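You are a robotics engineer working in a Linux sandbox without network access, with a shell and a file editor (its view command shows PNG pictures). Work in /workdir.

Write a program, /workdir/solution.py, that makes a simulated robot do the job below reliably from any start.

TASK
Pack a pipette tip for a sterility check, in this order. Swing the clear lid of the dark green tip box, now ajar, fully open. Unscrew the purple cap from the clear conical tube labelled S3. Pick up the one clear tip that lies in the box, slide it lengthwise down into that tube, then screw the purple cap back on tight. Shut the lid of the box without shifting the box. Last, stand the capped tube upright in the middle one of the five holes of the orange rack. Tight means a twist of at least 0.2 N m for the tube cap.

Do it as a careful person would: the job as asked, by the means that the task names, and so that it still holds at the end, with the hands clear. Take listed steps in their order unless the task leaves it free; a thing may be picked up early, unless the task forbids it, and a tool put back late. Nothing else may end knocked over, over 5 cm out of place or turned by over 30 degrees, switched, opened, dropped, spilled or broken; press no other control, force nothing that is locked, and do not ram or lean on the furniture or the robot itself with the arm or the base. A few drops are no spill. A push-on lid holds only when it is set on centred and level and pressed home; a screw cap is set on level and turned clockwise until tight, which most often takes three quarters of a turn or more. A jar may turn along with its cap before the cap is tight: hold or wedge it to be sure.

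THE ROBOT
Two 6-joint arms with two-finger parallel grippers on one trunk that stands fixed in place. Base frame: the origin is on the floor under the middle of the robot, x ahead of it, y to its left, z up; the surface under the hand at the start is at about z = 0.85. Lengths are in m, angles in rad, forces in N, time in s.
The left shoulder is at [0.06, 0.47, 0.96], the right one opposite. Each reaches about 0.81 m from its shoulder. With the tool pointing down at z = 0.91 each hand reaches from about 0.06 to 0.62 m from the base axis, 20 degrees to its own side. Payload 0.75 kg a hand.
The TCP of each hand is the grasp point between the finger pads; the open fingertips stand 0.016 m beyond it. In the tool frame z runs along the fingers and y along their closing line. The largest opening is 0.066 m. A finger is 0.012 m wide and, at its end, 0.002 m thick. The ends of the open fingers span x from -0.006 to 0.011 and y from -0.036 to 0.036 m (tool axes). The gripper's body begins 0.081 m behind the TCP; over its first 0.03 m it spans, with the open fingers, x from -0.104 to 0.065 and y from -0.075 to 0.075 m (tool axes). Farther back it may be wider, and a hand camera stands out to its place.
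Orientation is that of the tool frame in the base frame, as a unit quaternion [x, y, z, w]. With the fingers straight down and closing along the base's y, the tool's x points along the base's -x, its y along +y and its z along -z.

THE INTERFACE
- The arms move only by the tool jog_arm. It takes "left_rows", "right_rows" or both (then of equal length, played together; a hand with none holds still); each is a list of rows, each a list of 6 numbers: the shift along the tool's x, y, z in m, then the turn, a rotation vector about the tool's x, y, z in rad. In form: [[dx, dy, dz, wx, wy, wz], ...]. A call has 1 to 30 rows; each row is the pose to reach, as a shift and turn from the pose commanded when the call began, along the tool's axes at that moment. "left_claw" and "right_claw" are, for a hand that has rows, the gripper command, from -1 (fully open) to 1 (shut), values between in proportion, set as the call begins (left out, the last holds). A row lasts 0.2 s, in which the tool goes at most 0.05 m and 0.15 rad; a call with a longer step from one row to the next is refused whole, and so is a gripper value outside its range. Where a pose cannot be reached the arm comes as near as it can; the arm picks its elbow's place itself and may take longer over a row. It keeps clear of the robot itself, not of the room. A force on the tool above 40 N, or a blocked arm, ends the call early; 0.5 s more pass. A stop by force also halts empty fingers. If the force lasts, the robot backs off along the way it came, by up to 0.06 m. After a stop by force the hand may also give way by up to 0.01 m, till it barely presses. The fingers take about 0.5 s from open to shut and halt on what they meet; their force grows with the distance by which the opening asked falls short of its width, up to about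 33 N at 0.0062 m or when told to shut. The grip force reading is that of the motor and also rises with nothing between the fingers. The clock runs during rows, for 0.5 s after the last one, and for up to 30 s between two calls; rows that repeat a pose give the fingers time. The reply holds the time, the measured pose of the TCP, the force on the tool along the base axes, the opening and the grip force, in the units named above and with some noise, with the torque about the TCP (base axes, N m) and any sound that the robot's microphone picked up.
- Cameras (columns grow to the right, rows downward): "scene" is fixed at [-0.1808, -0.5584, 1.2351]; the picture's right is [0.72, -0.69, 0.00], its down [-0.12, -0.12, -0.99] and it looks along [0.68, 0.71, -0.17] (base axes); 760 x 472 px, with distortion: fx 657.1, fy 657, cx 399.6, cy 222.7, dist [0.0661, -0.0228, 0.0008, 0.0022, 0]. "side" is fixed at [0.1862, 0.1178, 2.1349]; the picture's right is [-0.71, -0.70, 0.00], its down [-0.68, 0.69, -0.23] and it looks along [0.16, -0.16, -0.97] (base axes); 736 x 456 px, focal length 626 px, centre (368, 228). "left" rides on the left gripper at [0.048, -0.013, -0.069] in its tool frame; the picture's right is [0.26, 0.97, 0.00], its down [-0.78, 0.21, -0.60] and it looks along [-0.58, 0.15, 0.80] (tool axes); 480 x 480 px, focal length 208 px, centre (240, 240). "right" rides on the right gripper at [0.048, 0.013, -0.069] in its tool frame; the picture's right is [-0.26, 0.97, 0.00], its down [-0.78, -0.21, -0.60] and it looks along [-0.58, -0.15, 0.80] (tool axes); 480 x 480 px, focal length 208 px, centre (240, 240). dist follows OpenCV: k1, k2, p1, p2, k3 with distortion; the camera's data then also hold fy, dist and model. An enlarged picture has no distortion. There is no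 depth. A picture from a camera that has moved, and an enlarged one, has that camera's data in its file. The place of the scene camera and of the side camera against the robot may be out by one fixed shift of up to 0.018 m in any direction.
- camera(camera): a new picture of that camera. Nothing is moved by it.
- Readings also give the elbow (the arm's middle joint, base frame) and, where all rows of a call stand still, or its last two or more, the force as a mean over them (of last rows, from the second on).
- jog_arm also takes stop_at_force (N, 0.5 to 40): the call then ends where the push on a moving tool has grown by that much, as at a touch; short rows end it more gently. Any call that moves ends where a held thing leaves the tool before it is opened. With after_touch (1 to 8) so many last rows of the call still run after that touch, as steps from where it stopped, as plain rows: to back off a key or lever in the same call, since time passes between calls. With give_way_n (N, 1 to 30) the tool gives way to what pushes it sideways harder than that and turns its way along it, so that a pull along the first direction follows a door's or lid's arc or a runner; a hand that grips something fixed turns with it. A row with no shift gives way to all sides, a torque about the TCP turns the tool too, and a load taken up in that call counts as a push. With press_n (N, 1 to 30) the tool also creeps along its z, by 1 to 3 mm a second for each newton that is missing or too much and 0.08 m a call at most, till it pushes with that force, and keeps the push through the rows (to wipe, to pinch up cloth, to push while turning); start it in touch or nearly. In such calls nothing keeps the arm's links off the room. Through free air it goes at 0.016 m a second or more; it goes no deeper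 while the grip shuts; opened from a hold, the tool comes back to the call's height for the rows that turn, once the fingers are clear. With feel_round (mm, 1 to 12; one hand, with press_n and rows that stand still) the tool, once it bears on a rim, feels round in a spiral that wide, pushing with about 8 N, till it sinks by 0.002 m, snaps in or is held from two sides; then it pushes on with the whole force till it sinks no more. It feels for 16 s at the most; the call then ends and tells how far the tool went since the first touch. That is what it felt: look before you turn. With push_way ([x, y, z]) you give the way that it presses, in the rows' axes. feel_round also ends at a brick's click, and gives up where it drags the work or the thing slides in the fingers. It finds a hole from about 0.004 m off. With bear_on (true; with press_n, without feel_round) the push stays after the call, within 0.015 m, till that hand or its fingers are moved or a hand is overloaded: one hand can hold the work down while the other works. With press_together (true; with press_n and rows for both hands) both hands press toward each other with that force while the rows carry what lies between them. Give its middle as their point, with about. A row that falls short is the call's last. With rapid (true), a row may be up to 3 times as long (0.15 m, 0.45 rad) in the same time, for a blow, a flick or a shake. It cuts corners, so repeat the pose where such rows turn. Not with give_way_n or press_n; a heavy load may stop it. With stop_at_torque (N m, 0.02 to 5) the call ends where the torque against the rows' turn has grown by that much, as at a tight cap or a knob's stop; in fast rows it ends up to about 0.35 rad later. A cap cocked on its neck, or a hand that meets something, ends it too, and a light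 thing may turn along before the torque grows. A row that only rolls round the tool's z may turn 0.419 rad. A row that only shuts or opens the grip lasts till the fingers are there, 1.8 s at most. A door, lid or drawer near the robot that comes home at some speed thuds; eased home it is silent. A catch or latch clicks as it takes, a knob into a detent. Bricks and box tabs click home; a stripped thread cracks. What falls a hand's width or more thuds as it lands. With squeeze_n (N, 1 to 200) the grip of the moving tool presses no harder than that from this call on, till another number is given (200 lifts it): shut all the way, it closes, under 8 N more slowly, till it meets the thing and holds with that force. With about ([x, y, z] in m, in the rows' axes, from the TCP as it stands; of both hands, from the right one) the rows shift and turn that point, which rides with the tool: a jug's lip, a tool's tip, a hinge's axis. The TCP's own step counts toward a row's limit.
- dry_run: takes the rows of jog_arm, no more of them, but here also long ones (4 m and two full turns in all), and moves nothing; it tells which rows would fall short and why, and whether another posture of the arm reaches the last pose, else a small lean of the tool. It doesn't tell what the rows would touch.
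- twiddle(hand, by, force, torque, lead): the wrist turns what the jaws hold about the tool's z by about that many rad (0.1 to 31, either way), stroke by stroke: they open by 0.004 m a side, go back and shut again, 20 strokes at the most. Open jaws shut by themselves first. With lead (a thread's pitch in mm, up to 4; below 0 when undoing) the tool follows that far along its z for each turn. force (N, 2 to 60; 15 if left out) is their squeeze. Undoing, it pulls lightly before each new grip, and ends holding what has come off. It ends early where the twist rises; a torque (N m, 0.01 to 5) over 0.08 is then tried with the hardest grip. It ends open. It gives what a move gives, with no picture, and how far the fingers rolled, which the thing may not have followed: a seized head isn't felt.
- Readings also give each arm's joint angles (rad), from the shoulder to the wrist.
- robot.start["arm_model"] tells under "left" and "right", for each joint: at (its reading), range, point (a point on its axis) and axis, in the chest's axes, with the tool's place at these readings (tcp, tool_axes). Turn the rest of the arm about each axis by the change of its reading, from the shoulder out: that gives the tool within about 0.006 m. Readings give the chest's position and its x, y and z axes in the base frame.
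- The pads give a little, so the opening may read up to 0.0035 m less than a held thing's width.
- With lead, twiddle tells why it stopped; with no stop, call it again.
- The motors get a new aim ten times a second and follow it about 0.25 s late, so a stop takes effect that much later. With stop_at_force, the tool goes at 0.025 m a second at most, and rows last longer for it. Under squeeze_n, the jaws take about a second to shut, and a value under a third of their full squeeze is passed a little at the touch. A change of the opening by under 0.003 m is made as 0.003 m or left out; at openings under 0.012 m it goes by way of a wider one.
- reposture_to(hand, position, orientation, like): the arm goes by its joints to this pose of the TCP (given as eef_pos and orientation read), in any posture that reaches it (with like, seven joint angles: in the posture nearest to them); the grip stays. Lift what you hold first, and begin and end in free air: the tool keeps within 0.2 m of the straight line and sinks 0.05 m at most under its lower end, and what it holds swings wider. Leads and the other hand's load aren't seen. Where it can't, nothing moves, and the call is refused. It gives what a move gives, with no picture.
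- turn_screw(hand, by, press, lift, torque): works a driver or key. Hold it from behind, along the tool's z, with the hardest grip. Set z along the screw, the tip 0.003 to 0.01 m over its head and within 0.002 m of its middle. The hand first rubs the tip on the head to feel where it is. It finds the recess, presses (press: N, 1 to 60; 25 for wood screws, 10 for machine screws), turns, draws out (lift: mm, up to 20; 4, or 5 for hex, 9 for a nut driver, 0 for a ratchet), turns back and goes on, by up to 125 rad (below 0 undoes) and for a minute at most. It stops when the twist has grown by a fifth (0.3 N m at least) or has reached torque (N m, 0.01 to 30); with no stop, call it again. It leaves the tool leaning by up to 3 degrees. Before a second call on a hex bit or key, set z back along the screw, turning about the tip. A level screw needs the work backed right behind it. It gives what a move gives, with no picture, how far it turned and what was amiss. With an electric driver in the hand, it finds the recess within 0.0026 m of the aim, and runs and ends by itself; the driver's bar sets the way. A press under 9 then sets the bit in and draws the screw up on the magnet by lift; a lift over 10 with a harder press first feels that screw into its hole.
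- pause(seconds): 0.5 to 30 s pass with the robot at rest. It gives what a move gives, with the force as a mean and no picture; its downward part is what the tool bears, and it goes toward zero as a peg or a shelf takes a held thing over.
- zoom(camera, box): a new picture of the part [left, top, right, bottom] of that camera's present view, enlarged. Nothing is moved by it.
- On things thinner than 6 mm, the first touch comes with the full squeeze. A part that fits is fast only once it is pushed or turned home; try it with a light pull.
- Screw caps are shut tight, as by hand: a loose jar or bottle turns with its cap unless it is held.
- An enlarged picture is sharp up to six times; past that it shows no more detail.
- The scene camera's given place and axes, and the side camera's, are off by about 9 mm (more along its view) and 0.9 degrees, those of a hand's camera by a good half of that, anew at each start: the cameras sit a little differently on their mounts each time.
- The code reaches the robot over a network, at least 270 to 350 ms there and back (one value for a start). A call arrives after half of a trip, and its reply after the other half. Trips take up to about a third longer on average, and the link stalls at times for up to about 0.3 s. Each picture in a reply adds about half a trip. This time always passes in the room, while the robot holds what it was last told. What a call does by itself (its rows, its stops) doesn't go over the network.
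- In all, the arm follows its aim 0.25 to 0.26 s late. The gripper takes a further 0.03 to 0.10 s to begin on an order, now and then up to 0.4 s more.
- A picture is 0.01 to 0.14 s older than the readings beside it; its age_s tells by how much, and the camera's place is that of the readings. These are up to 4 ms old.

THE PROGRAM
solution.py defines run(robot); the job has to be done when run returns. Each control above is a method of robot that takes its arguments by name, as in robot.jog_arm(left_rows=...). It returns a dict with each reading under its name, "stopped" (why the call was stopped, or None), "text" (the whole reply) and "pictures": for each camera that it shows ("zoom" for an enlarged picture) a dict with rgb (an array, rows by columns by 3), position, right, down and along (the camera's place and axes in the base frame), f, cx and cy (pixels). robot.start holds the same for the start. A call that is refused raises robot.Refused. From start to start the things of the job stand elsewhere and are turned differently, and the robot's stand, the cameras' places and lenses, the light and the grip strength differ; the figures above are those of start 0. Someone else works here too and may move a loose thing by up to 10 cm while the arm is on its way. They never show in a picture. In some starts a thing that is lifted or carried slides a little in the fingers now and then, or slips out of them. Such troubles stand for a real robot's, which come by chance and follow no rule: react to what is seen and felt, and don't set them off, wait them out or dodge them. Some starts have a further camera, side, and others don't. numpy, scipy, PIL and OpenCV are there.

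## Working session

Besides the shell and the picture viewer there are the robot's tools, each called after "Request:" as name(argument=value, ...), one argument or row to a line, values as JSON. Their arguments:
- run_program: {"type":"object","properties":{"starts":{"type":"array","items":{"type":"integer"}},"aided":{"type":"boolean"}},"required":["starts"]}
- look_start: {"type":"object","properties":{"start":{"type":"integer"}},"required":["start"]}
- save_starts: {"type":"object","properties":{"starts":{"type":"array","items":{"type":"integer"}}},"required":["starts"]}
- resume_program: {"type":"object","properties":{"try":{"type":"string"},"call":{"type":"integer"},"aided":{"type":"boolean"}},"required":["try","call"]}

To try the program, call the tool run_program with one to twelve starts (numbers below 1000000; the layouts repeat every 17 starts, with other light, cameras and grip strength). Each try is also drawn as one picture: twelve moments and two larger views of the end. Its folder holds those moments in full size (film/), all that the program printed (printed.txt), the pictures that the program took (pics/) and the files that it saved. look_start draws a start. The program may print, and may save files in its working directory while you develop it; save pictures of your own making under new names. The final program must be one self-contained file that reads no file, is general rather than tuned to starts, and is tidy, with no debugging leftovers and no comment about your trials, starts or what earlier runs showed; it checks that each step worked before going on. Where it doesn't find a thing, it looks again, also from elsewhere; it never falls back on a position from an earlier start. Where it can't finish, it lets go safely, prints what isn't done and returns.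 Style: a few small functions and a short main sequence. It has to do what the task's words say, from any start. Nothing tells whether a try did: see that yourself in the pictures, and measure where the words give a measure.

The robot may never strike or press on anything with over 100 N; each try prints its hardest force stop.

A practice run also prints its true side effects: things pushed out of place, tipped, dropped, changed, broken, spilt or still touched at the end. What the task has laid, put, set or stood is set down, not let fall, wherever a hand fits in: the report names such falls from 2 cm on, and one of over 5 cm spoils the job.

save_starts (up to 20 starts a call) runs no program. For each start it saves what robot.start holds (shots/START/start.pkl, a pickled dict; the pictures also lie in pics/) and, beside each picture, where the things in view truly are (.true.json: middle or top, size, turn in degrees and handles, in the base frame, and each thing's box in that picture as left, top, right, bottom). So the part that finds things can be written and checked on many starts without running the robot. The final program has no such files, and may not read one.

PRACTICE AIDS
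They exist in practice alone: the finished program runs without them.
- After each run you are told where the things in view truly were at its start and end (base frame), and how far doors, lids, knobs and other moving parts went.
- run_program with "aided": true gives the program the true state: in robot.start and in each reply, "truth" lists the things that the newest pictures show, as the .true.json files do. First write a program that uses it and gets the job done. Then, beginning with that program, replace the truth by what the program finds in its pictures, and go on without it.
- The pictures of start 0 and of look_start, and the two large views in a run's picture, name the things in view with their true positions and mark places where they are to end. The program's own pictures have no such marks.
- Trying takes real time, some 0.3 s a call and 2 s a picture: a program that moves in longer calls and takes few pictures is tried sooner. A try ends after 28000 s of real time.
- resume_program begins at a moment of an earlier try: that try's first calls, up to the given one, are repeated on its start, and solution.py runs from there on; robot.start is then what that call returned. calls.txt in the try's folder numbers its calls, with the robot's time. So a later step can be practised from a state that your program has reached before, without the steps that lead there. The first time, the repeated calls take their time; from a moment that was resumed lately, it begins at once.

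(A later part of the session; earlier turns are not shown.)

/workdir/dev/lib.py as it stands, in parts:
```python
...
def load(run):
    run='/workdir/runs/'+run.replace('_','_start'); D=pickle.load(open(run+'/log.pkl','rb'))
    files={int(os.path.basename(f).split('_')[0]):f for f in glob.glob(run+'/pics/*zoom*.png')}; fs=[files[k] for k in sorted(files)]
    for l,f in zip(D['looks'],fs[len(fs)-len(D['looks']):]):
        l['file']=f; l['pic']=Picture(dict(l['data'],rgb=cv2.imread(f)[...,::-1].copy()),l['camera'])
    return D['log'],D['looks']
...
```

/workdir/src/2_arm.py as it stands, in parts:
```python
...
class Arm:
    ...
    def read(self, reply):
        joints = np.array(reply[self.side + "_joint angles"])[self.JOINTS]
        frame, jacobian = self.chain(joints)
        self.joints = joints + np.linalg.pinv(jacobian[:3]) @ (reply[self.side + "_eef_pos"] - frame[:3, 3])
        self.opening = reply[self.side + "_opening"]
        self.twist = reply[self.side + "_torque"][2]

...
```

```bash
cd /workdir; cat src/4_cal.py src/5_find.py src/6_lid.py
```

```text
# ---------------------------------------------------------------- calibration

def viewpoint(arm, target, swerve=0, pitch=10, roll=0, distance=0.18):
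    """A pose that aims the fingers at the target from the arm's side, leaning as much as the reach asks."""
    heading = bearing(target - arm.shoulder) + radians(swerve)
    for lean in range(pitch, 80, 3):
        goal = hand_pose(target, heading, radians(lean), radians(roll)) @ pose((0, 0, -distance))
        if arm.reaches(goal):
            return goal
    raise Trouble(f"the {arm.side} hand can't get a view of {np.round(target, 2)}")


def fit_errors(arm, views, box, box_known):
    """The arm's errors and the box's frame that explain these views, and each view's misfit in mm."""
    def box_at(v):
        return moved(box, v[15:18]) @ pose(turn=UP * v[18])

    def misfit(v):
        gaps = [inverse(box_at(v)) @ arm.true_camera(joints, given, v[:15]) @ seen for joints, given, seen in views]
        return np.r_[np.ravel([np.r_[gap[:3, 3] * 1000, turn_of(gap) * 150] for gap in gaps]), 0.5 * v / sizes]

    sizes = np.r_[arm.ERROR_SIZES, [1e-4 if box_known else 1.0] * 4]
    fit = optimize.least_squares(misfit, np.r_[arm.errors, np.zeros(4)], loss="soft_l1", x_scale=0.01)
    return fit.x[:15], box_at(fit.x), abs(fit.fun[:-19]).reshape(-1, 6).max(1)


def calibrate(arm, box, box_known):
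    """Finds the arm's errors from views of the tray, and gives the box's frame."""
    views, arm.errors = [], np.zeros(15)
    for view in [(0, 10, 0), (0, 10, 90), (-40, 35, 60), (-25, 58, 20, 0.25), (40, 35, -60), (0, 10, -90)] * 2:
        arm.swing(viewpoint(arm, box[:3, 3], *view))
        picture = arm.look(box[:3, 3], 0.10 if len(views) < 2 else 0.08)
        seen = fit_tray(picture, box[:3, 3])
        if seen is None:
            continue
        views = views[-5:] + [(arm.joints, camera_pose(picture.data), inverse(picture.camera) @ seen)]
        arm.errors, box, misfits = fit_errors(arm, views, box, box_known)
        if len(views) == 6 and np.median(misfits) < 1.5 and misfits.max() < 4:
            return box
    raise Trouble(f"the {arm.side} arm's views of the tip box don't agree")


# ---------------------------------------------------------------- finding things

class Job:
    """The two arms, and where the things were last seen."""

    def __init__(self, robot):
        self.robot, self.left, self.right = robot, Arm(robot, "left"), Arm(robot, "right")
        self.left.other, self.right.other = self.right, self.left
        self.box = self.cap = self.seat_in_hand = None

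    @property
    def bench(self):
        return self.box[2, 3] - TRAY_HEIGHT

    @property
    def seat(self):
        """Where the middle of the cap belongs on the tube that the left hand holds."""
        return apply(self.left.pose, self.seat_in_hand)

    @seat.setter
    def seat(self, place):
        self.seat_in_hand = apply(inverse(self.left.pose), place)


def rest(arm):
    """Takes the hand out of the way, to its own side."""
    arm.swing(hand_pose(arm.shoulder * (1, 0.85, 1) + (0.2, 0, 0.2), -np.sign(arm.shoulder[1]) * 0.3))
    if arm.opening < OPEN - 0.003:
        arm.grip(OPEN)


def search(arm, spot, name):
    """The first thing that spot finds in a picture, from here or from other places over the bench."""
    side = np.sign(arm.shoulder[1])
    for place in [None, (0.36, 0.12 * side, 1.17), (0.25, 0.08 * side, 1.17), (0.42, 0.25 * side, 1.17), (0.24, 0.22 * side, 1.2)]:
        if place is not None:
            arm.swing(hand_pose(place, bearing(place - arm.shoulder), radians(20)))
        found = spot(arm.look())
        if found is not None:
            return found
    raise Trouble(f"{name} isn't to be seen")


def level(frame):
    return pose(frame[:3, 3], UP * bearing(frame[:, 0]))


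def find_box(arm):
    def spot(picture):
        for outline in picture.patches(green)[:4]:
            guess = picture.on_level(outline.mean(0), 0.9) + (0.035, 0, 0.04)
            if 0.15 < guess[0] < 0.7 and abs(guess[1]) < 0.42:
                box = fit_tray(arm.look(guess, 0.13), guess)
                if box is not None:
                    return level(box)
        return None

    return search(arm, spot, "the tip box")


def find_cap(arm, bench):
    def spot(picture):
        for outline in picture.patches(purple)[:3]:
            cap = fit_cap(arm.look(picture.on_level(outline.mean(0), bench + CAP_LEVEL), 0.04), bench)
            if cap is not None:
                return cap
        return None

    return search(arm, spot, "the purple cap")


def sight_cap(job, arm, within=0.025):
    """Measures the cap from where the hand is. If it isn't near its place, it is found for the next try."""
    guess = job.cap
    cap = fit_cap(arm.look(guess, 0.04), job.bench)
    job.cap = find_cap(arm, job.bench) if cap is None else cap
    if cap is None or np.linalg.norm(cap - guess) > within:
        raise Trouble("the cap isn't where it was")


def find_rack(arm, height):
    def spot(picture):
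        for outline in picture.patches(orange)[:2]:
            rack = fit_rack(arm.look(picture.on_level(outline.mean(0), height), 0.13), height)
            if rack is not None:
                return rack
        return None

    return search(arm, spot, "the orange rack")


def look_at_lid(job):
    """Measures the box anew, and gives the angle of its lid."""
    arm = job.right
    for swerve, pitch in [(35, 25), (15, 10), (45, 35)] * 2:
        target = apply(job.box, (0.035, 0, 0.025))
        arm.swing(viewpoint(arm, target, swerve, pitch))
        picture = arm.look(target, 0.115)
        box = fit_tray(picture, job.box[:3, 3])
        if box is not None:
            job.box = level(box)
            return lid_angle(picture.within(box))
        if swerve == 45:
            job.box = find_box(arm)
    raise Trouble("the tip box can't be made out")


def survey(job):
    rest(job.left)
    job.box = box = calibrate(job.right, find_box(job.right), False)
    rest(job.right)
    calibrate(job.left, job.box, True)
    job.cap = find_cap(job.left, job.bench)
    rest(job.left)
    look_at_lid(job)
    print("box again", ((job.box - box)[:3, 3] * 1000).round(1))  # DEV
    if np.linalg.norm((job.box - box)[:3, 3]) > 0.008:
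        raise Trouble("the tip box has moved")


# ---------------------------------------------------------------- the lid

def opening_way(job, angle):
    """The rim of the lid rides up on the flank of the fingers; then they push the inside of its top."""
    tube = apply(inverse(job.box), job.cap)
    pitch = radians(50 if tube[0] < 0 and abs(tube[1]) < 0.065 else 60)
    hand = hand_pose((0, 0, 0), 0, pitch)
    lift = [moved(hand, on_lid(a, 0.097, 0)) @ pose((0.0075, 0, -0.004))
            for a in np.linspace(min(angle, radians(75)), radians(80), 9)]
    push = [moved(hand, on_lid(a, 0.065, 0.031)) @ pose((0.003, 0, -FINGER_END)) for a in np.radians([103, 109, 115, 116])]
    entry = lift[0] @ pose((0.007, 0, 0))
    way = [entry @ pose((0, 0, -0.035)), entry, *lift, *push, push[-1] @ pose((0.004, 0, -0.07))]
    return [job.box @ step for step in way], 0.034


def drawing_way(job, angle):
    """The open fingers straddle the side of the lid, and the far one draws it forward."""
    angles = np.linspace(angle, radians(62), 12)
    sweep = on_lid(angles, 0.085, LID_HEIGHT + np.interp(np.degrees(angles), (50, 115), (0.004, 0.009)), -0.05)
    entry = sweep[0] + (0.022, 0, 0)
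    return [job.box @ hand_pose(point, radians(72), radians(70)) @ pose((-0.003, 0.033, -FINGER_END))
            for point in (entry + UP * 0.05, entry, *sweep, sweep[-1] + (0.005, 0, 0.05))], OPEN


def pressing_way(job, angle):
    """The shut fingers come from the side and press the top of the lid down."""
    angles = np.linspace(angle, 0, 10)
    lead = np.interp(np.degrees(angles), (0, 20, 60, 90), (0.002, 0.007, 0.016, 0.021))
    sweep = on_lid(angles, 0.085, LID_HEIGHT + lead, np.interp(angles, (0, 0.7), (-0.035, -0.05)))
    entry = on_lid(angle, 0.085, LID_HEIGHT + lead[0] + 0.015, -0.05)
    for heading, pitch in np.radians([(65, 60), (62, 65), (60, 70), (55, 72)]):
        way = [job.box @ hand_pose(point, heading, pitch) @ pose((-0.003, 0, -FINGER_END))
               for point in (entry + UP * 0.03, entry, *sweep, sweep[-1] + UP * 0.05)]
        if all(job.right.reaches(step) for step in way):
            break
    return way, 0


def push_lid(arm, way, opening):
    """Takes the hand over the way's first pose to its second, along it, and away to its last."""
    arm.grip(opening)
    arm.swing(moved(way[0], UP * 0.015))
    arm.go(way[0])
    arm.go(way[1], 0.002, 0.01)
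    arm.follow([step for start, end in zip(way[1:-2], way[2:-1]) for step in between(start, end, 0.006)])
    arm.go(way[-1], 0.02)
    arm.grip(OPEN)


def open_lid(job):
    for _ in range(4):
        angle = look_at_lid(job)
        if angle > LID_OPEN - radians(5):
            return rest(job.right)
        push_lid(job.right, *opening_way(job, angle))
    raise Trouble("the lid doesn't open")


def raise_lid_from_behind(job, angle):
    """The left fingertips hold the box down meanwhile, as the stiff hinge would drag it along."""
    arm, touch = job.left, job.box @ hand_pose((-0.03, 0.042, 0.007), radians(-80), radians(56)) @ pose((0, 0, -FINGER_END))
    arm.grip(0.004)
    arm.swing(moved(touch, UP * 0.035))
    arm.go(moved(touch, UP * 0.008), 0.002, 0.008)
    arm.follow(between(arm.pose, moved(touch, -UP * 0.01), 0.003))
    push_lid(job.right, *drawing_way(job, angle))
    arm.follow(between(moved(arm.pose, UP * 0.002), moved(arm.pose, UP * 0.03), 0.005))
    rest(arm)


def shut_lid(job):
    for _ in range(5):
        angle = look_at_lid(job)
        if angle < radians(5):
            return rest(job.right)
        if angle > radians(72):
            raise_lid_from_behind(job, angle)
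        else:
            push_lid(job.right, *pressing_way(job, angle))
    raise Trouble("the lid doesn't shut")
```

```bash
cd /workdir; cat src/7_tube.py src/8_main.py; cat dev/wrap.py dev/x5.py
```

```text
# ---------------------------------------------------------------- taking hold and letting go

def hold(arm, width, name, force=200):
    arm.source = arm.pose
    arm.grip(0, force)
    check_hold(arm, width, name)


def check_hold(arm, width, name):
    if not -0.005 < arm.opening - width < 0.003:
        raise Trouble(f"the {arm.side} hand hasn't got {name}")


def draw_back(arm):
    arm.go(moved(arm.pose, UP * 0.008) @ pose((0, 0, -0.055)), 0.02)


def let_go(arm):
    """Opens the fingers a little, draws them back and opens them fully."""
    arm.grip(arm.opening + 0.018)
    arm.source = None
    draw_back(arm)
    arm.grip(OPEN)


def back_off(arm):
    """Sets down what the hand still holds where it belongs, and takes the hand away."""
    if arm.source is not None and arm.opening > 0.003:
        if np.linalg.norm(arm.pose[:2, 3] - arm.source[:2, 3]) > 0.015:
            arm.follow(between(arm.pose, moved(arm.pose, UP * 0.07)))
            arm.swing(moved(arm.source, UP * 0.06), (0, 0, CAP_LEVEL))
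        arm.follow(between(arm.pose, arm.source, 0.004))
    if arm.source is not None:
        let_go(arm)
    elif arm.pose[2, 3] < HEADROOM:
        draw_back(arm)
    rest(arm)


def over_cap(arm, cap, lean, heading=None):
    """The pose in which the fingertips hold the cap."""
    heading = bearing(cap - arm.shoulder) if heading is None else heading
    return hand_pose(cap, heading, lean) @ pose((-0.003 * (lean > 0), 0, -0.011 + 0.004 * np.sin(lean)))


def least_lean(arm, places):
    """The least lean at which the hand reaches the cap at all these places."""
    for lean in np.radians(np.arange(0, 60, 3)):
        if all(arm.reaches(over_cap(arm, place, lean)) for place in places):
            return lean
    raise Trouble(f"the tube is out of the {arm.side} arm's reach")


def take_cap(job, arm, grasp_at):
    """Grips the cap in the pose that grasp_at gives for its place; gives how far the hand is off that pose."""
    arm.swing(moved(grasp_at(job.cap), UP * 0.06))
    sight_cap(job, arm)
    arm.grip(0.05)
    arm.go(moved(grasp_at(job.cap), UP * 0.022), 0.0025)
    arm.go(grasp_at(job.cap), 0.0016, 0.008)
    hold(arm, 2 * CAP_RADIUS, "the cap")
    offset = inverse(grasp_at(job.cap)) @ arm.pose
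    offset[1, 3] = 0
    return offset


# ---------------------------------------------------------------- the tube

def work_place(job):
    """The place before the box that is nearest to the tube, and where both hands can work on it."""
    near = apply(inverse(job.box), job.cap)
    x = near[0] if -0.155 < near[0] < -0.117 else -0.13
    for y in np.arange(max(near[1], 0.04), -0.1, -0.005):
        place = apply(job.box, (x, y, near[2]))
        if job.right.reaches(hand_pose(place + UP * 0.05, 0)):
            return place
    raise Trouble("there is no place for the tube that both hands reach")


def carry_tube(arm, hand_at, corners):
    """Takes the tube, which is held by its cap, through these places of the cap."""
    for corner in corners:
        arm.follow(between(arm.pose, hand_at(corner), 0.01))
        check_hold(arm, 2 * CAP_RADIUS, "the tube")


def bring_tube_near(job):
    arm, place = job.left, work_place(job)
    lean = least_lean(arm, [job.cap + UP * 0.06, place + UP * 0.06])
    if np.linalg.norm(place - job.cap) < 0.008:
        arm.swing(moved(over_cap(arm, job.cap, lean), UP * 0.06))
        return sight_cap(job, arm, 0.008)
    offset = take_cap(job, arm, lambda cap: over_cap(arm, cap, lean))
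    place[2] = job.cap[2]

    def hand_at(cap):
        return over_cap(arm, cap, lean) @ offset

    carry_tube(arm, hand_at, np.array([job.cap, (place[0], *job.cap[1:]), place]) + UP * 0.012)
    arm.go(hand_at(place + UP * 0.006), 0.002, 0.004)
    arm.go(hand_at(place - UP * 0.001), 0.003, 0.002)
    job.cap = place
    let_go(arm)
    sight_cap(job, arm)


def hold_tube(job):
    """The left hand takes the standing tube from the side."""
    def grasp_at(cap):
        return hand_pose(cap - UP * 0.035, bearing(cap - arm.shoulder), radians(87)) @ pose((0, 0, -0.005))

    arm = job.left
    bring_tube_near(job)
    arm.swing(moved(grasp_at(job.cap) @ pose((0, 0, -0.07)), UP * 0.02))
    sight_cap(job, arm, 0.015)
    arm.grip(0.055)
    arm.go(grasp_at(job.cap) @ pose((0, 0, -0.035)), 0.0025)
    arm.go(grasp_at(job.cap), 0.0016, 0.008)
    hold(arm, 2 * TUBE_RADIUS, "the tube")
    arm.bear_down(0.005)
    job.seat = job.cap


def release_tube(job):
    job.seat_in_hand = None
    back_off(job.left)


def find_hole(arm, hole, foot):
    """Brings the tube's foot, given in the hand's frame, into the hole: by sight, and anew if it bears on the rim."""
    upright = arm.pose
    for tries in range(12):
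        arm.go(moved(upright, hole + UP * 0.004 - apply(upright, foot)), 0.0012, 0.004)
        seen = fit_foot(arm.look(hole, 0.04), apply(arm.pose, foot))
        if seen is None:
            raise Trouble("the tube's foot isn't over the rack")
        foot = apply(inverse(arm.pose), seen)
        if np.linalg.norm((seen - hole)[:2]) < 0.0012 + 0.0003 * tries:
            arm.follow(between(arm.pose, moved(arm.pose, hole - UP * 0.008 - seen), 0.002))
            print("depth", tries, ((apply(arm.pose, foot) - hole) * 1000).round(1))  # DEV
            if apply(arm.pose, foot)[2] < hole[2] - 0.004:
                return moved(upright, hole - apply(upright, foot))
    raise Trouble("the tube doesn't go into the hole")


def put_tube_in_rack(job, rack):
    """Carries the tube low over the bench as far as the way is free, and lowers it into the middle hole."""
    arm, above = job.left, rack[:3, 3] + UP * (CAP_LEVEL + 0.012)
    lean = least_lean(arm, [job.cap + UP * 0.06, above])
    offset = take_cap(job, arm, lambda cap: over_cap(arm, cap, lean))
    foot = apply(inverse(over_cap(arm, job.cap, lean) @ offset), (*job.cap[:2], max(job.bench, job.cap[2] - CAP_LEVEL)))
    lifted = job.cap + UP * 0.012
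    corner = lifted + (0, above[1] - lifted[1], 0) if lifted[0] < apply(rack, RACK_HOLES)[:, 0].min() - 0.05 else lifted
    carry_tube(arm, lambda cap: over_cap(arm, cap, lean) @ offset, [lifted, corner, (*corner[:2], above[2]), above])
    seen = fit_rack(arm.look(rack[:3, 3], 0.12), rack[2, 3])
    print("rack again", np.round(DEBUG[-1], 2))  # DEV
    if seen is None or np.linalg.norm((seen - rack)[:3, 3]) > 0.01:
        raise Trouble("the rack isn't where it was")
    arm.source = moved(find_hole(arm, rack[:3, 3], foot), UP * (RACK_FLOOR - RACK_HEIGHT - 0.001))
    job.cap = rack[:3, 3] + UP * IN_RACK
    arm.go(arm.source, 0.003, 0.005)
    let_go(arm)


def stand_tube_in_rack(job):
    arm = job.left
    arm.swing(viewpoint(arm, apply(job.box, (0.03, 0.22, -0.035)), 0, 10, 0, 0.2))
    rack = find_rack(arm, job.bench + RACK_HEIGHT)
    if np.linalg.norm(rack[:3, 3] + UP * IN_RACK - job.cap) > 0.008:
        put_tube_in_rack(job, rack)
    else:
        arm.swing(viewpoint(arm, job.cap, 0, 10, 0, 0.08))
    sight_cap(job, arm)
    if np.linalg.norm(rack[:3, 3] + UP * IN_RACK - job.cap) > 0.008:
        raise Trouble("the tube doesn't stand in the middle hole")
    rest(arm)


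# ---------------------------------------------------------------- the cap

def upright_on(job, cap, heading=0):
    """The pose of the upright right hand on the cap, at this heading from that of its arm."""
    return over_cap(job.right, cap, 0, bearing(cap - job.right.shoulder) + heading)


def regrip_cap(job, heading, height):
    job.right.grip(0.046)
    job.right.go(upright_on(job, job.seat + UP * height, heading), 0.002)
    hold(job.right, 2 * CAP_RADIUS, "the cap")


def turn_cap(arm, angle, rise):
    """Turns the upright hand counter-clockwise and raises it."""
    arm.follow(between(arm.pose, moved(arm.pose, UP * rise) @ pose(turn=-UP * angle), angle=0.13))


def loosen_cap(job):
    job.cap = job.seat
    take_cap(job, job.right, lambda cap: upright_on(job, cap, -STROKE))
    job.seat = job.cap
    for stroke in range(3):
        if stroke:
            regrip_cap(job, -STROKE, 0.002 * stroke)
        for _ in range(4):
            turn_cap(job.right, STROKE / 4, 0.0004)
    let_go(job.right)


def lift_cap_off(job):
    """Pulls with a light grip, which slips before the tube is lifted."""
    arm, job.cap = job.right, job.seat + UP * THREAD
    take_cap(job, arm, lambda cap: upright_on(job, cap))
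    job.seat = seat = job.cap - UP * THREAD
    arm.grip(0, 8)
    arm.follow(between(arm.pose, moved(arm.pose, UP * 0.02), 0.003))
    if job.seat[2] > seat[2] + 0.006 or arm.pose[2, 3] < arm.source[2, 3] + 0.012:
        raise Trouble("the cap doesn't come off")
    arm.grip(0)
    check_hold(arm, 2 * CAP_RADIUS, "the cap")


def lay_cap_down(job):
    arm = job.right
    job.cap = apply(job.box, (-0.135, apply(inverse(job.box), job.seat)[1] - 0.14, CAP_HEIGHT / 2 - TRAY_HEIGHT))
    arm.source = goal = over_cap(arm, job.cap, 0, bearing(job.box[:, 0]))
    arm.go(moved(goal, UP * 0.135), 0.01)
    arm.go(moved(goal, UP * 0.015))
    arm.go(goal, 0.002, 0.004)
    let_go(arm)
    sight_cap(job, arm)


def unscrew_cap(job):
    """Does nothing if the cap is off already."""
    if job.cap[2] > job.bench + CAP_LEVEL / 2:
        loosen_cap(job)
        lift_cap_off(job)
        lay_cap_down(job)


def set_cap_on_tube(job):
    """Touches the rim off centre, looks from below where the mouth is, and sets the cap on till it sinks past the rim."""
    arm = job.right
    offset = take_cap(job, arm, lambda cap: over_cap(arm, cap, 0, bearing(job.box[:, 0])))
    arm.go(moved(arm.pose, UP * 0.135), 0.01)
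    arm.go(upright_on(job, job.seat + UP * 0.025) @ offset)
    aim, rim = moved(upright_on(job, job.seat + UP * 0.008) @ offset, job.left.pose[:3, 2] * -0.005), 0
    for _ in range(9):
        check_hold(arm, 2 * CAP_RADIUS, "the cap")
        arm.go(moved(aim, UP * 0.005), 0.0013)
        arm.follow(between(arm.pose, moved(aim, -UP * 0.007), 0.003))
        touch = arm.pose[:3, 3]
        print("poke", ((arm.pose - aim)[:3, 3] * 1000).round(1), end=" ")  # DEV
        if touch[2] < rim - 0.0025:
            arm.source, job.cap = arm.pose, job.seat
            return
        rim = max(rim, touch[2])
        shift = fit_cap_on_rim(job.left.look(job.seat, 0.04), job.seat + UP * 0.003)
        print("shift", shift if shift is None else (shift[:2] * 1000).round(1), np.round(DEBUG[-1], 1), end=" ")  # DEV
        if shift is None:
            raise Trouble("the cap isn't over the tube")
        arm.follow(between(arm.pose, moved(arm.pose, UP * 0.005), 0.003))
        aim[:3, 3] = *(touch + shift)[:2], rim
    raise Trouble("the cap doesn't go onto the tube")


def screw_cap_on(job):
    arm = job.right
    unscrew_cap(job)
    set_cap_on_tube(job)
    for part in range(25):
        if part and part % 5 == 0:
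            regrip_cap(job, 0, THREAD * max(1 - part / 11, 0))
        turn_cap(arm, -STROKE / 5, -0.0015 if part < 5 else -0.0005)
        if (arm.twist - job.left.twist) / 2 > TIGHT:
            break
    else:
        raise Trouble("the cap doesn't get tight")
    print("tight", part, round((arm.twist - job.left.twist) / 2, 2))  # DEV
    if part < 7:
        raise Trouble("the cap sits askew")
    job.cap = job.seat
    let_go(arm)
    rest(arm)


# ---------------------------------------------------------------- the tip

def over_tip(arm, tip):
    """The pose in which the fingertips stand on both sides of the tip's wide end, just clear of the ground."""
    point = apply(tip, (0.009, 0, 0))
    for lean in np.radians(np.arange(0, 40, 2)):
        hand = hand_pose(point, bearing(point - arm.shoulder), lean)
        hand = hand @ pose(turn=UP * bearing(tip[:3, 0] @ hand[:3, :3]))
        depth = TIP_RADIUS - 0.0008 - abs(hand[2, :2]) @ (0.005, 0.009)
        grasp = hand @ pose((-0.003, 0, depth - FINGER_END))
        if arm.reaches(grasp):
            return grasp
    raise Trouble("the tip is out of reach")


def pick_tip(job):
    """Gives the tip's frame in that of the right hand."""
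    arm = job.right
    look_at_lid(job)
    tip = job.box @ pose((-0.02, 0, TIP_RADIUS), -UP * np.pi / 2)
    arm.swing(over_tip(arm, tip) @ pose((0, 0, -0.08)))
    guess = apply(tip, (TIP_LENGTH / 2, 0, 0))
    tip = fit_tip(arm.look(guess, 0.08), guess)
    if tip is None:
        raise Trouble("the tip isn't to be seen")
    grasp = over_tip(arm, tip)
    arm.grip(0.018)
    arm.go(grasp @ pose((0, 0, -0.015)), 0.002)
    arm.go(grasp, 0.0012, 0.005)
    hold(arm, 2 * TIP_RADIUS, "the tip", 12)
    held = inverse(arm.pose) @ tip
    arm.go(arm.pose @ pose((0, 0, -0.04)), 0.01, 0.008)
    check_hold(arm, 2 * TIP_RADIUS, "the tip")
    return pose(held[:3, 3] * (1, 0, 1), (0, np.arctan2(-held[2, 0], held[0, 0]), 0))


def look_into_tube(job):
    rest(job.right)
    return job.left.look(job.seat - UP * 0.025, 0.04)


def pack_tip(job):
    empty = look_into_tube(job)
    arm, held = job.right, pick_tip(job)

    def with_point_at(height):
        end = job.seat + UP * (0.003 + height + TIP_LENGTH)
        return hand_pose(end, bearing(end - arm.shoulder), np.pi / 2) @ inverse(held)

    job.held = held  # DEV
    arm.swing(with_point_at(0.03), apply(held, (TIP_LENGTH, 0, 0)))
    arm.go(with_point_at(0.02), 0.002)
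    check_hold(arm, 2 * TIP_RADIUS, "the tip")
    arm.go(with_point_at(0.026 - TIP_LENGTH), 0.0025, 0.008)
    check_hold(arm, 2 * TIP_RADIUS, "the tip")
    let_go(arm)
    look_into_tube(job)

# ---------------------------------------------------------------- the job

def make_room(job):
    """Takes the hands away, all but one that steadies the tube."""
    back_off(job.right)
    if job.seat_in_hand is None:
        back_off(job.left)


def attempt(job, step):
    """Whether the step gets done in a few tries."""
    for tries in range(5):
        try:
            if tries:
                make_room(job)
            step(job)
            return True
        except (Trouble, job.robot.Refused) as trouble:
            print(f"{step.__name__}: {trouble}")
    return False


STEPS = [survey, open_lid, hold_tube, unscrew_cap, pack_tip, screw_cap_on, release_tube, shut_lid, stand_tube_in_rack]


def run(robot):
    job = Job(robot)
    for done, step in enumerate(STEPS):
        if not attempt(job, step):
            print("Not done:", ", ".join(left.__name__.replace("_", " ") for left in STEPS[done:]))
            job.seat_in_hand = None
            attempt(job, make_room)
            return
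# ================= development hooks
import pickle, glob, time, traceback
np.set_printoptions(precision=4, suppress=True, linewidth=170)
MAIN=('tip box','tip box lid','sample tube','tube cap','fresh pipette tip','tube rack')
class Spy:
    def __init__(s, robot):
        s.r=robot; s.start=robot.start; s.Refused=robot.Refused; s.n=0; s.log=[]; s.looks=[]; s.last=robot.start; s.truth={}; s.take(robot.start)
    def take(s,r):
        for t in r.get('truth',[]): s.truth[t['name']]=t
    def __getattr__(s,name):
        def f(**k):
            try: r=getattr(s.r,name)(**k)
            except s.Refused as e: s.log.append((s.n,'refused',k,dict(why=str(e)))); raise
            s.n+=1; s.take(r)
            if 'left_eef_pos' in r: s.last=r
            s.log.append((s.n,name,k,dict({a:b for a,b in r.items() if a not in('pictures','truth')},truth={t['name']:t for t in r.get('truth',[]) if t['name'] in MAIN})))
            ex=[x.strip() for x in r['text'].replace(';','\n').split('\n') if x and not x.startswith(('left','right','chest','clock'))]; ex=[x for x in ex if 'joints allow' not in x and 'stops so far' not in x]
            if ex and name!='zoom' and ex!=['heard: click']: print('  #%d'%s.n,'; '.join(ex)[:200])
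            return r
        return f
_look=Arm.look
def look(self,*a,**k):
    p=_look(self,*a,**k); S=self.robot
    S.looks.append(dict(n=S.n,side=self.side,data={a:b for a,b in p.data.items() if a!='rgb'},camera=p.camera,tool=self.pose,joints=self.joints,errors=self.errors,opening=self.opening,truth=dict(S.truth),tag=[f.name for f in traceback.extract_stack()[-5:-1]],job={k:v for k,v in vars(JOB).items() if not isinstance(v,(Arm,Spy))},other=self.other.pose))
    return p
Arm.look=look
_follow=Arm.follow
def follow(self,poses,**k):
    q0=self.joints; s0=self.trim; r=_follow(self,poses,**k); g=self.solve(poses[-1],self.joints)
    self.robot.log.append((self.robot.n,'follow',{},dict(side=self.side,q0=q0,sag=s0,goal=g,q=self.joints,rows=len(poses),miss=(self.pose[:3,3]-poses[-1][:3,3])*1000,prev=self.solve(poses[-2],g) if len(poses)>1 else q0)))
    return r
Arm.follow=follow
_fit=fit_errors
def fit_errors(arm,views,box,known):
    e,b,m=_fit(arm,views,box,known)
    if len(views)>=6 and m.max()>1.5: print('  cal',arm.side,m.round(1))
    return e,b,m
def T(name,key='centre'): return JOB.left.robot.truth.get(name,{}).get(key)
def key_of(r): return (round(r['clock'],1),tuple(r['left_eef_pos']),tuple(r['right_eef_pos']))
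def checkpoint(name):
    S=JOB.left.robot; r=S.pause(seconds=0.5); JOB.left.read(r); JOB.right.read(r)
    st={k:({a:b for a,b in vars(v).items() if a not in('robot','other')} if isinstance(v,Arm) else v) for k,v in vars(JOB).items() if k!='robot'}
    pickle.dump(dict(key=key_of(r),name=name,state=st,n=S.n),open('ck_%s.pkl'%name,'wb'))
    print('=%d'%S.n,end=' ')
def drive(robot,steps):
    global JOB
    S=Spy(robot); first=0
    if robot.start['clock']>0:
        def gap(c): k=key_of(robot.start); return abs(c['key'][0]-k[0])*0.001+np.abs(np.subtract(c['key'][1:],k[1:])).max()
        c=min((pickle.load(open(f,'rb')) for f in sorted(glob.glob('/workdir/runs/*/ck_*.pkl'))[::-1]),key=gap); print('resume',c['name'],gap(c))
        JOB=Job.__new__(Job); JOB.robot=S; S.n=c['n']
        for k,v in c['state'].items():
            if k in('left','right'): a=Arm.__new__(Arm); vars(a).update(v); a.robot=S; v=a
            setattr(JOB,k,v)
        JOB.left.other,JOB.right.other=JOB.right,JOB.left
        first=[f.__name__ for f in steps].index(c['name'])+1
    else: JOB=Job(S)
    try:
        for f in steps[first:]:
            if not attempt(JOB,f): print('GAVE UP',f.__name__); JOB.seat_in_hand=None; attempt(JOB,make_room); break
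            checkpoint(f.__name__)
    except Exception: traceback.print_exc(file=__import__('sys').stdout)
    finally: pickle.dump(dict(log=S.log,looks=S.looks),open('log.pkl','wb'))
def run(robot): drive(robot,STEPS)
```

```bash
cd /workdir; ls dev; cat dev/lib.py; cat dev/lk.py dev/tr.py dev/mv.py dev/t22.py; for s in 285 306 201; do echo == $s; cat runs/017_start$s/printed.txt | cut -c1-400 | head -40; done
```

```text
a1.py
a10.py
a11.py
a2.py
a3.py
a4.py
a5.py
a6.py
a7.py
a8.py
a9.py
an.py
base.py
dist.py
e1.py
e2.py
e3.py
e4.py
lib.py
lk.py
mv.py
t1.py
t10.py
t11.py
t12.py
t13.py
t14.py
t15.py
t16.py
t17.py
t18.py
t19.py
t2.py
t20.py
t21.py
t22.py
t3.py
t4.py
t5.py
t6.py
t7.py
t8.py
t9.py
tr.py
vis.py
wrap.py
x1.py
x2.py
x3.py
x4.py
x5.py
x6.py
import glob,json,sys,pickle,time,os
for _f in sorted(glob.glob('/workdir/src/[0-9]*.py')): exec(compile(open(_f).read(),_f,'exec'))
np.set_printoptions(precision=4, suppress=True, linewidth=170)
sys.path.append('/workdir'); from mont import mont
class Fake:
    def __init__(s,start): s.start=start
def shot(n):
    d=pickle.load(open(f'/workdir/shots/{n}/start.pkl','rb')); th={}
    for f in glob.glob(f'/workdir/shots/{n}/pics/*.true.json'):
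        for t in json.load(open(f))['things']: th[t['name']]=t
    return d,th
def draw(im,pic,P,col=(0,0,255),closed=False,s=1):
    cv2.polylines(im,[((pic.project(np.asarray(P))*s-0.5)*16).astype(np.int32)],closed,col,1,cv2.LINE_AA,4)
def load(run):
    run='/workdir/runs/'+run.replace('_','_start'); D=pickle.load(open(run+'/log.pkl','rb'))
    files={int(os.path.basename(f).split('_')[0]):f for f in glob.glob(run+'/pics/*zoom*.png')}; fs=[files[k] for k in sorted(files)]
    for l,f in zip(D['looks'],fs[len(fs)-len(D['looks']):]):
        l['file']=f; l['pic']=Picture(dict(l['data'],rgb=cv2.imread(f)[...,::-1].copy()),l['camera'])
    return D['log'],D['looks']
def bgr(l,s=1): 
    im=l['pic'].rgb[...,::-1].copy(); im=cv2.resize(im,None,fx=s,fy=s,interpolation=cv2.INTER_CUBIC); cv2.putText(im,'%d %s'%(l['n'],l['tag'][-1]),(4,14),0,0.5,(0,0,255),1); return im
def hand_cloud(op,d=0.0015):
    P=[]
    for s in np.arange(0,0.097,d):
        hx=min(0.006+0.35*s,0.028) if s<0.078 else 0.022; cx=0.003*max(0,1-s/0.06); t=min(0.002+0.43*s,0.027); i=0.07*s
        xs=np.arange(-hx,hx+1e-4,d)+cx; ys=np.arange(i,t+1e-4,d)
        for sg in(-1,1):
            for y in(i,t): P+=[(x,sg*(op/2+y),0.016-s) for x in xs]
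            for x in(xs[0],cx+hx): P+=[(x,sg*(op/2+y),0.016-s) for y in ys]
    def box(lo,hi): 
        g=np.stack(np.meshgrid(*[np.linspace(a,b,int((b-a)/0.004)+2) for a,b in zip(lo,hi)]),-1).reshape(-1,3); return list(g[((g==lo)|(g==hi)).any(1)])
    P+=box((-0.022,-0.075,-0.1),(0.022,0.075,-0.08))+box((-0.04,-0.075,-0.106),(0.04,0.075,-0.098))+box((0.04,-0.027,-0.102),(0.066,0.027,-0.078))+box((-0.125,-0.025,-0.146),(-0.04,0.025,-0.1))+box((-0.04,-0.025,-0.22),(0.02,0.025,-0.1))
    return np.array(P)
def sdbox(P,lo,hi):
    q=np.maximum(np.array(lo)-P,P-np.array(hi)); return np.linalg.norm(np.maximum(q,0),axis=-1)+np.minimum(q.max(-1),0)
def in_lid(P,a):
    r=P-HINGE; return np.c_[-r[:,0]*np.cos(a)+r[:,2]*np.sin(a),r[:,1],r[:,0]*np.sin(a)+r[:,2]*np.cos(a)]
def restore(run,name):
    c=pickle.load(open('/workdir/runs/%s/ck_%s.pkl'%(run.replace('_','_start'),name),'rb')); J=Job.__new__(Job)
    for k,v in c['state'].items():
        if k in('left','right'): a=Arm.__new__(Arm); vars(a).update(v); v=a
        setattr(J,k,v)
    return J
exec(open('/workdir/dev/lib.py').read())
ims=[]
for spec in sys.argv[2:]:
    run,lo,hi=spec.split(':'); L,looks=load(run); ims+=[bgr(l) for l in looks if int(lo)<=l['n']<=int(hi)]
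c=int(sys.argv[1])
while len(ims)%c: ims.append(ims[0]*0)
im=np.vstack([np.hstack(ims[i:i+c]) for i in range(0,len(ims),c)]); s=min(1,1600/im.shape[1]); cv2.imwrite('v/a.png',cv2.resize(im,None,fx=s,fy=s,interpolation=cv2.INTER_AREA))
exec(open('/workdir/dev/lib.py').read())
run,lo,hi=sys.argv[1],int(sys.argv[2]),int(sys.argv[3]); L,looks=load(run); names=sys.argv[4].split(',') if len(sys.argv)>4 else []
N=dict(lid='tip box lid',box='tip box',tube='sample tube',cap='tube cap',tip='fresh pipette tip',rack='tube rack')
for n,name,k,r in L:
    if not lo<=n<=hi: continue
    if name=='follow': print('     miss',r['miss'].round(1)); continue
    if 'clock' not in r: print(n,name); continue
    side='left' if 'left_rows' in k or k.get('hand')=='left' else 'right'
    out='%d %s %s t=%.0f rows=%d'%(n,name[:6],side[0],r['clock'],len(k.get(side+'_rows',[])))+' p=%s op=%.4f F=%s Tz=%.2f q6=%.2f'%(np.round(r[side+'_eef_pos'],4),r[side+'_opening'],np.round(r[side+'_ft_force']).astype(int),r[side+'_torque'][2],r[side+'_joint angles'][6])
    for a in names:
        t=r['truth'].get(N[a])
        if t: out+=' %s%s'%(a,t['now'] if a=='lid' else '%s y%s t%s'%(t['centre'],t.get('yaw'),t.get('tilt')))
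    print(out)
    if name=='twiddle' or r['stopped'] or 'press_n' in k or 'sound' in r['text']: print('      ',{a:b for a,b in k.items() if 'rows' not in a},[x for x in r['text'].split('\n') if not x.startswith(('left_','right_','chest','clock'))], [a for a in r if not a.startswith(('left_','right_','chest','clock'))])
exec(open('/workdir/dev/lib.py').read())
# changes of a thing's true place, per call
def runs(spec): return [os.path.basename(d).replace('_start','_') for d in sorted(glob.glob('/workdir/runs/%s*'%spec.replace('_','_start')),key=lambda d:int(d.split('start')[1]))]
def logs(run): return pickle.load(open('/workdir/runs/'+run.replace('_','_start')+'/log.pkl','rb'))
if __name__=='__main__':
  for run in runs(sys.argv[1]):
    L=logs(run)['log']; last=None; out=[]; lid=None; l0=None
    for n,name,k,r in L:
        t=r.get('truth',{})
        if 'tip box lid' in t: l0,lid=lid,t['tip box lid']['now']
        if 'tip box' in t:
            c=np.r_[np.array(t['tip box']['centre'][:2])*1000,t['tip box']['yaw']]
            if last is not None and abs(c-last).max()>0.5: out.append('#%d lid%.0f>%.0f %s'%(n,l0,lid,(c-last).round().astype(int)))
            last=c
    print(run,' | '.join(out))
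exec(open('/workdir/dev/mv.py').read().split("if __name__")[0])
ims=[]
for run in runs('017'):
    L,looks=load(run)
    for l in [l for l in looks if l['tag'][-1]=='pick_tip'][:2]:
        box=l['job']['box']; guess=apply(box@pose((-0.02,0,TIP_RADIUS),-UP*np.pi/2),(TIP_LENGTH/2,0,0)); DEBUG.clear(); t=fit_tip(l['pic'],guess); print(run,np.round(DEBUG,2),None if t is None else (inverse(box)@t)[:3,3])
        im=bgr(l); cv2.putText(im,run+' %.2f'%DEBUG[0],(4,34),0,0.6,(0,0,255),2); ims.append(cv2.resize(im,(400,400)))
while len(ims)%4: ims.append(ims[0]*0)
cv2.imwrite('v/a.png',np.vstack([np.hstack(ims[i:i+4]) for i in range(0,len(ims),4)]))
== 285
box again [-0.3  0.2  0.9]
=71 =91 =122 =182 pack_tip: the tip isn't to be seen
pack_tip: the tip isn't to be seen
pack_tip: the tip isn't to be seen
pack_tip: the tip isn't to be seen
pack_tip: the tip isn't to be seen
GAVE UP pack_tip
== 306
box again [-0.1 -0.2 -0.1]
=63 =83 =121   #152 heard: thud
unscrew_cap: the purple cap isn't to be seen
unscrew_cap: the cap isn't where it was
unscrew_cap: the right arm can't reach that far
unscrew_cap: the right arm can't reach that far
unscrew_cap: the right arm can't reach that far
GAVE UP unscrew_cap
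make_room: the right arm can't reach that far
make_room: the right arm can't reach that far
make_room: the right arm can't reach that far
make_room: the right arm can't reach that far
make_room: the right arm can't reach that far
== 201
box again [ 0.   0.3 -0.2]
=58 =79 =117 =182 =218 poke [ 0.8  0.4 -3.2] shift [-1.   0.6] [1. 1.] poke [0.4 0.4 0.1] shift [-0.6  1. ] [1.2 1. ] poke [ 0.5  1.  -0.1] shift [-1.4  0.6] [1.3 0.9] poke [ 0.9  0.9 -0. ] shift [-1.8  0.6] [1.3 0.9] poke [0.1 0.5 0. ] shift [-2.2  0.2] [1.3 1. ] poke [ 0.9  0.9 -0.2] shift [-2.2  0.6] [1.4 1. ] poke [ 0.3  0.4 -0. ] shift [-3.4  1. ] [1.5 0.9] poke [ 0.6  0.3 -0.2] shift [-3.   
poke [ 0.8  1.8 -2.8] shift [-0.2  1. ] [1.2 0.9] poke [ 0.7 -0.  -0.2] shift [-0.6  0.6] [1.1 0.9] poke [-0.2  0.6  0.6] shift [-0.6  0.6] [1.2 1. ] poke [ 0.2  0.2 -1.2] shift [-0.6  0.2] [1.3 0.9] poke [-0.2 -0.5 -0.8] shift [-0.6  0.6] [1.4 0.9] poke [ 0.2 -0.2 -0.6] shift [-1.   0.6] [1.3 0.9] poke [ 1.6  1.  -0.8] shift [-3.4  1.4] [1.2 0.9] poke [ 0.6  0.2 -0.8] shift [-3.   0.6] [1.4 0.9] 
poke [ 0.   0.7 -3.2] shift [-1.   0.6] [1.1 1. ] poke [-0.4  0.3  0.1] shift [-1.   0.6] [1.2 1. ] poke [-0.2 -0.5 -0.1] shift [-1.   0.6] [1.2 1. ] poke [ 0.8  0.4 -0.3] shift [-1.  1.] [1.3 1. ] poke [ 0.6 -0.3 -0.1] shift [-1.4  1. ] [1.4 1. ] poke [-0.2  0.2  0. ] shift [-1.8  1. ] [1.5 1. ] poke [ 0.4  1.2 -0.3] shift [-2.2  0.6] [1.5 1.1] poke [-0.7 -1.3 -0.1] shift [-2.2  1. ] [1.3 1. ] po
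poke [-0.1  0.2 -3. ] shift [-1.   0.6] [1.2 0.9] poke [ 0.3 -0.7  0.1] shift [-0.2  1. ] [1.3 1. ] poke [-0.3 -0.1  0.1] shift [-0.6  0.6] [1.3 0.9] poke [ 0.2 -0.   0. ] shift [-1.  1.] [1.3 1. ] poke [-0.4  0.5  0.3] shift [-1.  1.] [1.3 1.1] poke [0.  0.  0.1] shift [-1.8  0.6] [1.4 1.1] poke [-0.1 -0.3 -0.1] shift [-2.2  1.4] [1.5 1.1] poke [-0.1 -0.  -0.2] shift [-2.6  1.4] [1.3 1.1] poke [ 
poke [ 0.6  0.2 -2.9] shift [-0.6  0.6] [1.2 1. ] poke [-0.1  0.6  0.1] shift [-1.4  1. ] [1.3 1. ] poke [ 0.2  0.2 -0.1] shift [-1.   0.6] [1.3 1. ] poke [-0.5  0.4 -0. ] shift [-1.4  0.6] [1.4 1.1] poke [ 0.2 -0.8 -0. ] shift [-1.  1.] [1.5 1.1] poke [ 0.2  0.5 -0.2] shift [-1.4  1. ] [1.5 1.2] poke [ 0.   0.5 -0.3] shift [-1.4  1. ] [1.5 1.1] poke [-0.4  0.2 -0.5] shift [-2.2  1.4] [1.2 0.8] po
GAVE UP screw_cap_on
```

```bash
cd /workdir; python3 dev/lk.py 4 017_285:1:200; python3 - <<'E'
exec(open('/workdir/dev/lib.py').read())
L,looks=load('017_285')
for l in looks: print(l['n'],l['side'],l['tag'][-2:],(l['pic'].rgb>=250).all(2).mean().round(2), np.median(l['pic'].rgb.reshape(-1,3),0))
E
```

```text
3 right ['find_box', 'search'] 0.39 [240. 247. 228.]
4 right ['search', 'spot'] 0.56 [254. 254. 253.]
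5 right ['search', 'spot'] 0.29 [254. 254. 239.]
8 right ['find_box', 'search'] 0.34 [247. 243. 216.]
9 right ['search', 'spot'] 0.33 [254. 254. 234.]
12 right ['survey', 'calibrate'] 0.52 [255. 255. 251.]
15 right ['survey', 'calibrate'] 0.59 [255. 255. 253.]
18 right ['survey', 'calibrate'] 0.15 [253. 252. 214.]
21 right ['survey', 'calibrate'] 0.19 [234. 228. 197.]
26 right ['survey', 'calibrate'] 0.37 [254. 254. 236.]
29 right ['survey', 'calibrate'] 0.38 [254. 254. 240.]
32 right ['survey', 'calibrate'] 0.3 [254. 254. 237.]
37 left ['survey', 'calibrate'] 0.05 [235. 231. 199.]
40 left ['survey', 'calibrate'] 0.04 [240. 235. 205.]
45 left ['survey', 'calibrate'] 0.01 [200. 195. 175.]
49 left ['survey', 'calibrate'] 0.02 [220. 216. 189.]
54 left ['survey', 'calibrate'] 0.07 [200. 197. 170.]
59 left ['survey', 'calibrate'] 0.04 [206. 205. 179.]
60 left ['find_cap', 'search'] 0.05 [226. 219. 190.]
61 left ['search', 'spot'] 0.01 [244. 238. 204.]
64 left ['find_cap', 'search'] 0.03 [205. 198. 171.]
65 left ['search', 'spot'] 0.0 [253. 251. 224.]
70 right ['survey', 'look_at_lid'] 0.36 [254. 254. 239.]
74 right ['open_lid', 'look_at_lid'] 0.49 [255. 254. 249.]
88 right ['open_lid', 'look_at_lid'] 0.27 [254. 254. 234.]
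95 left ['take_cap', 'sight_cap'] 0.0 [245. 241. 209.]
109 left ['bring_tube_near', 'sight_cap'] 0.0 [250. 247. 216.]
116 left ['hold_tube', 'sight_cap'] 0.01 [168. 166. 165.]
126 right ['take_cap', 'sight_cap'] 0.29 [254. 253. 243.]
162 right ['take_cap', 'sight_cap'] 0.28 [254. 254. 240.]
181 right ['lay_cap_down', 'sight_cap'] 0.24 [254. 254. 240.]
186 left ['pack_tip', 'look_into_tube'] 0.05 [173. 177. 166.]
189 right ['pick_tip', 'look_at_lid'] 0.55 [255. 255. 252.]
193 right ['pack_tip', 'pick_tip'] 0.61 [255. 255. 253.]
199 left ['pack_tip', 'look_into_tube'] 0.01 [161. 164. 154.]
202 right ['pick_tip', 'look_at_lid'] 0.17 [254. 253. 223.]
206 right ['pack_tip', 'pick_tip'] 0.55 [255. 254. 253.]
212 left ['pack_tip', 'look_into_tube'] 0.01 [163. 167. 156.]
215 right ['pick_tip', 'look_at_lid'] 0.66 [255. 255. 254.]
219 right ['pack_tip', 'pick_tip'] 0.53 [255. 254. 252.]
225 left ['pack_tip', 'look_into_tube'] 0.04 [170. 174. 163.]
228 right ['pick_tip', 'look_at_lid'] 0.4 [254. 254. 243.]
232 right ['pack_tip', 'pick_tip'] 0.39 [254. 254. 244.]
238 left ['pack_tip', 'look_into_tube'] 0.02 [165. 169. 158.]
241 right ['pick_tip', 'look_at_lid'] 0.2 [254. 254. 228.]
245 right ['pack_tip', 'pick_tip'] 0.53 [255. 254. 252.]
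```

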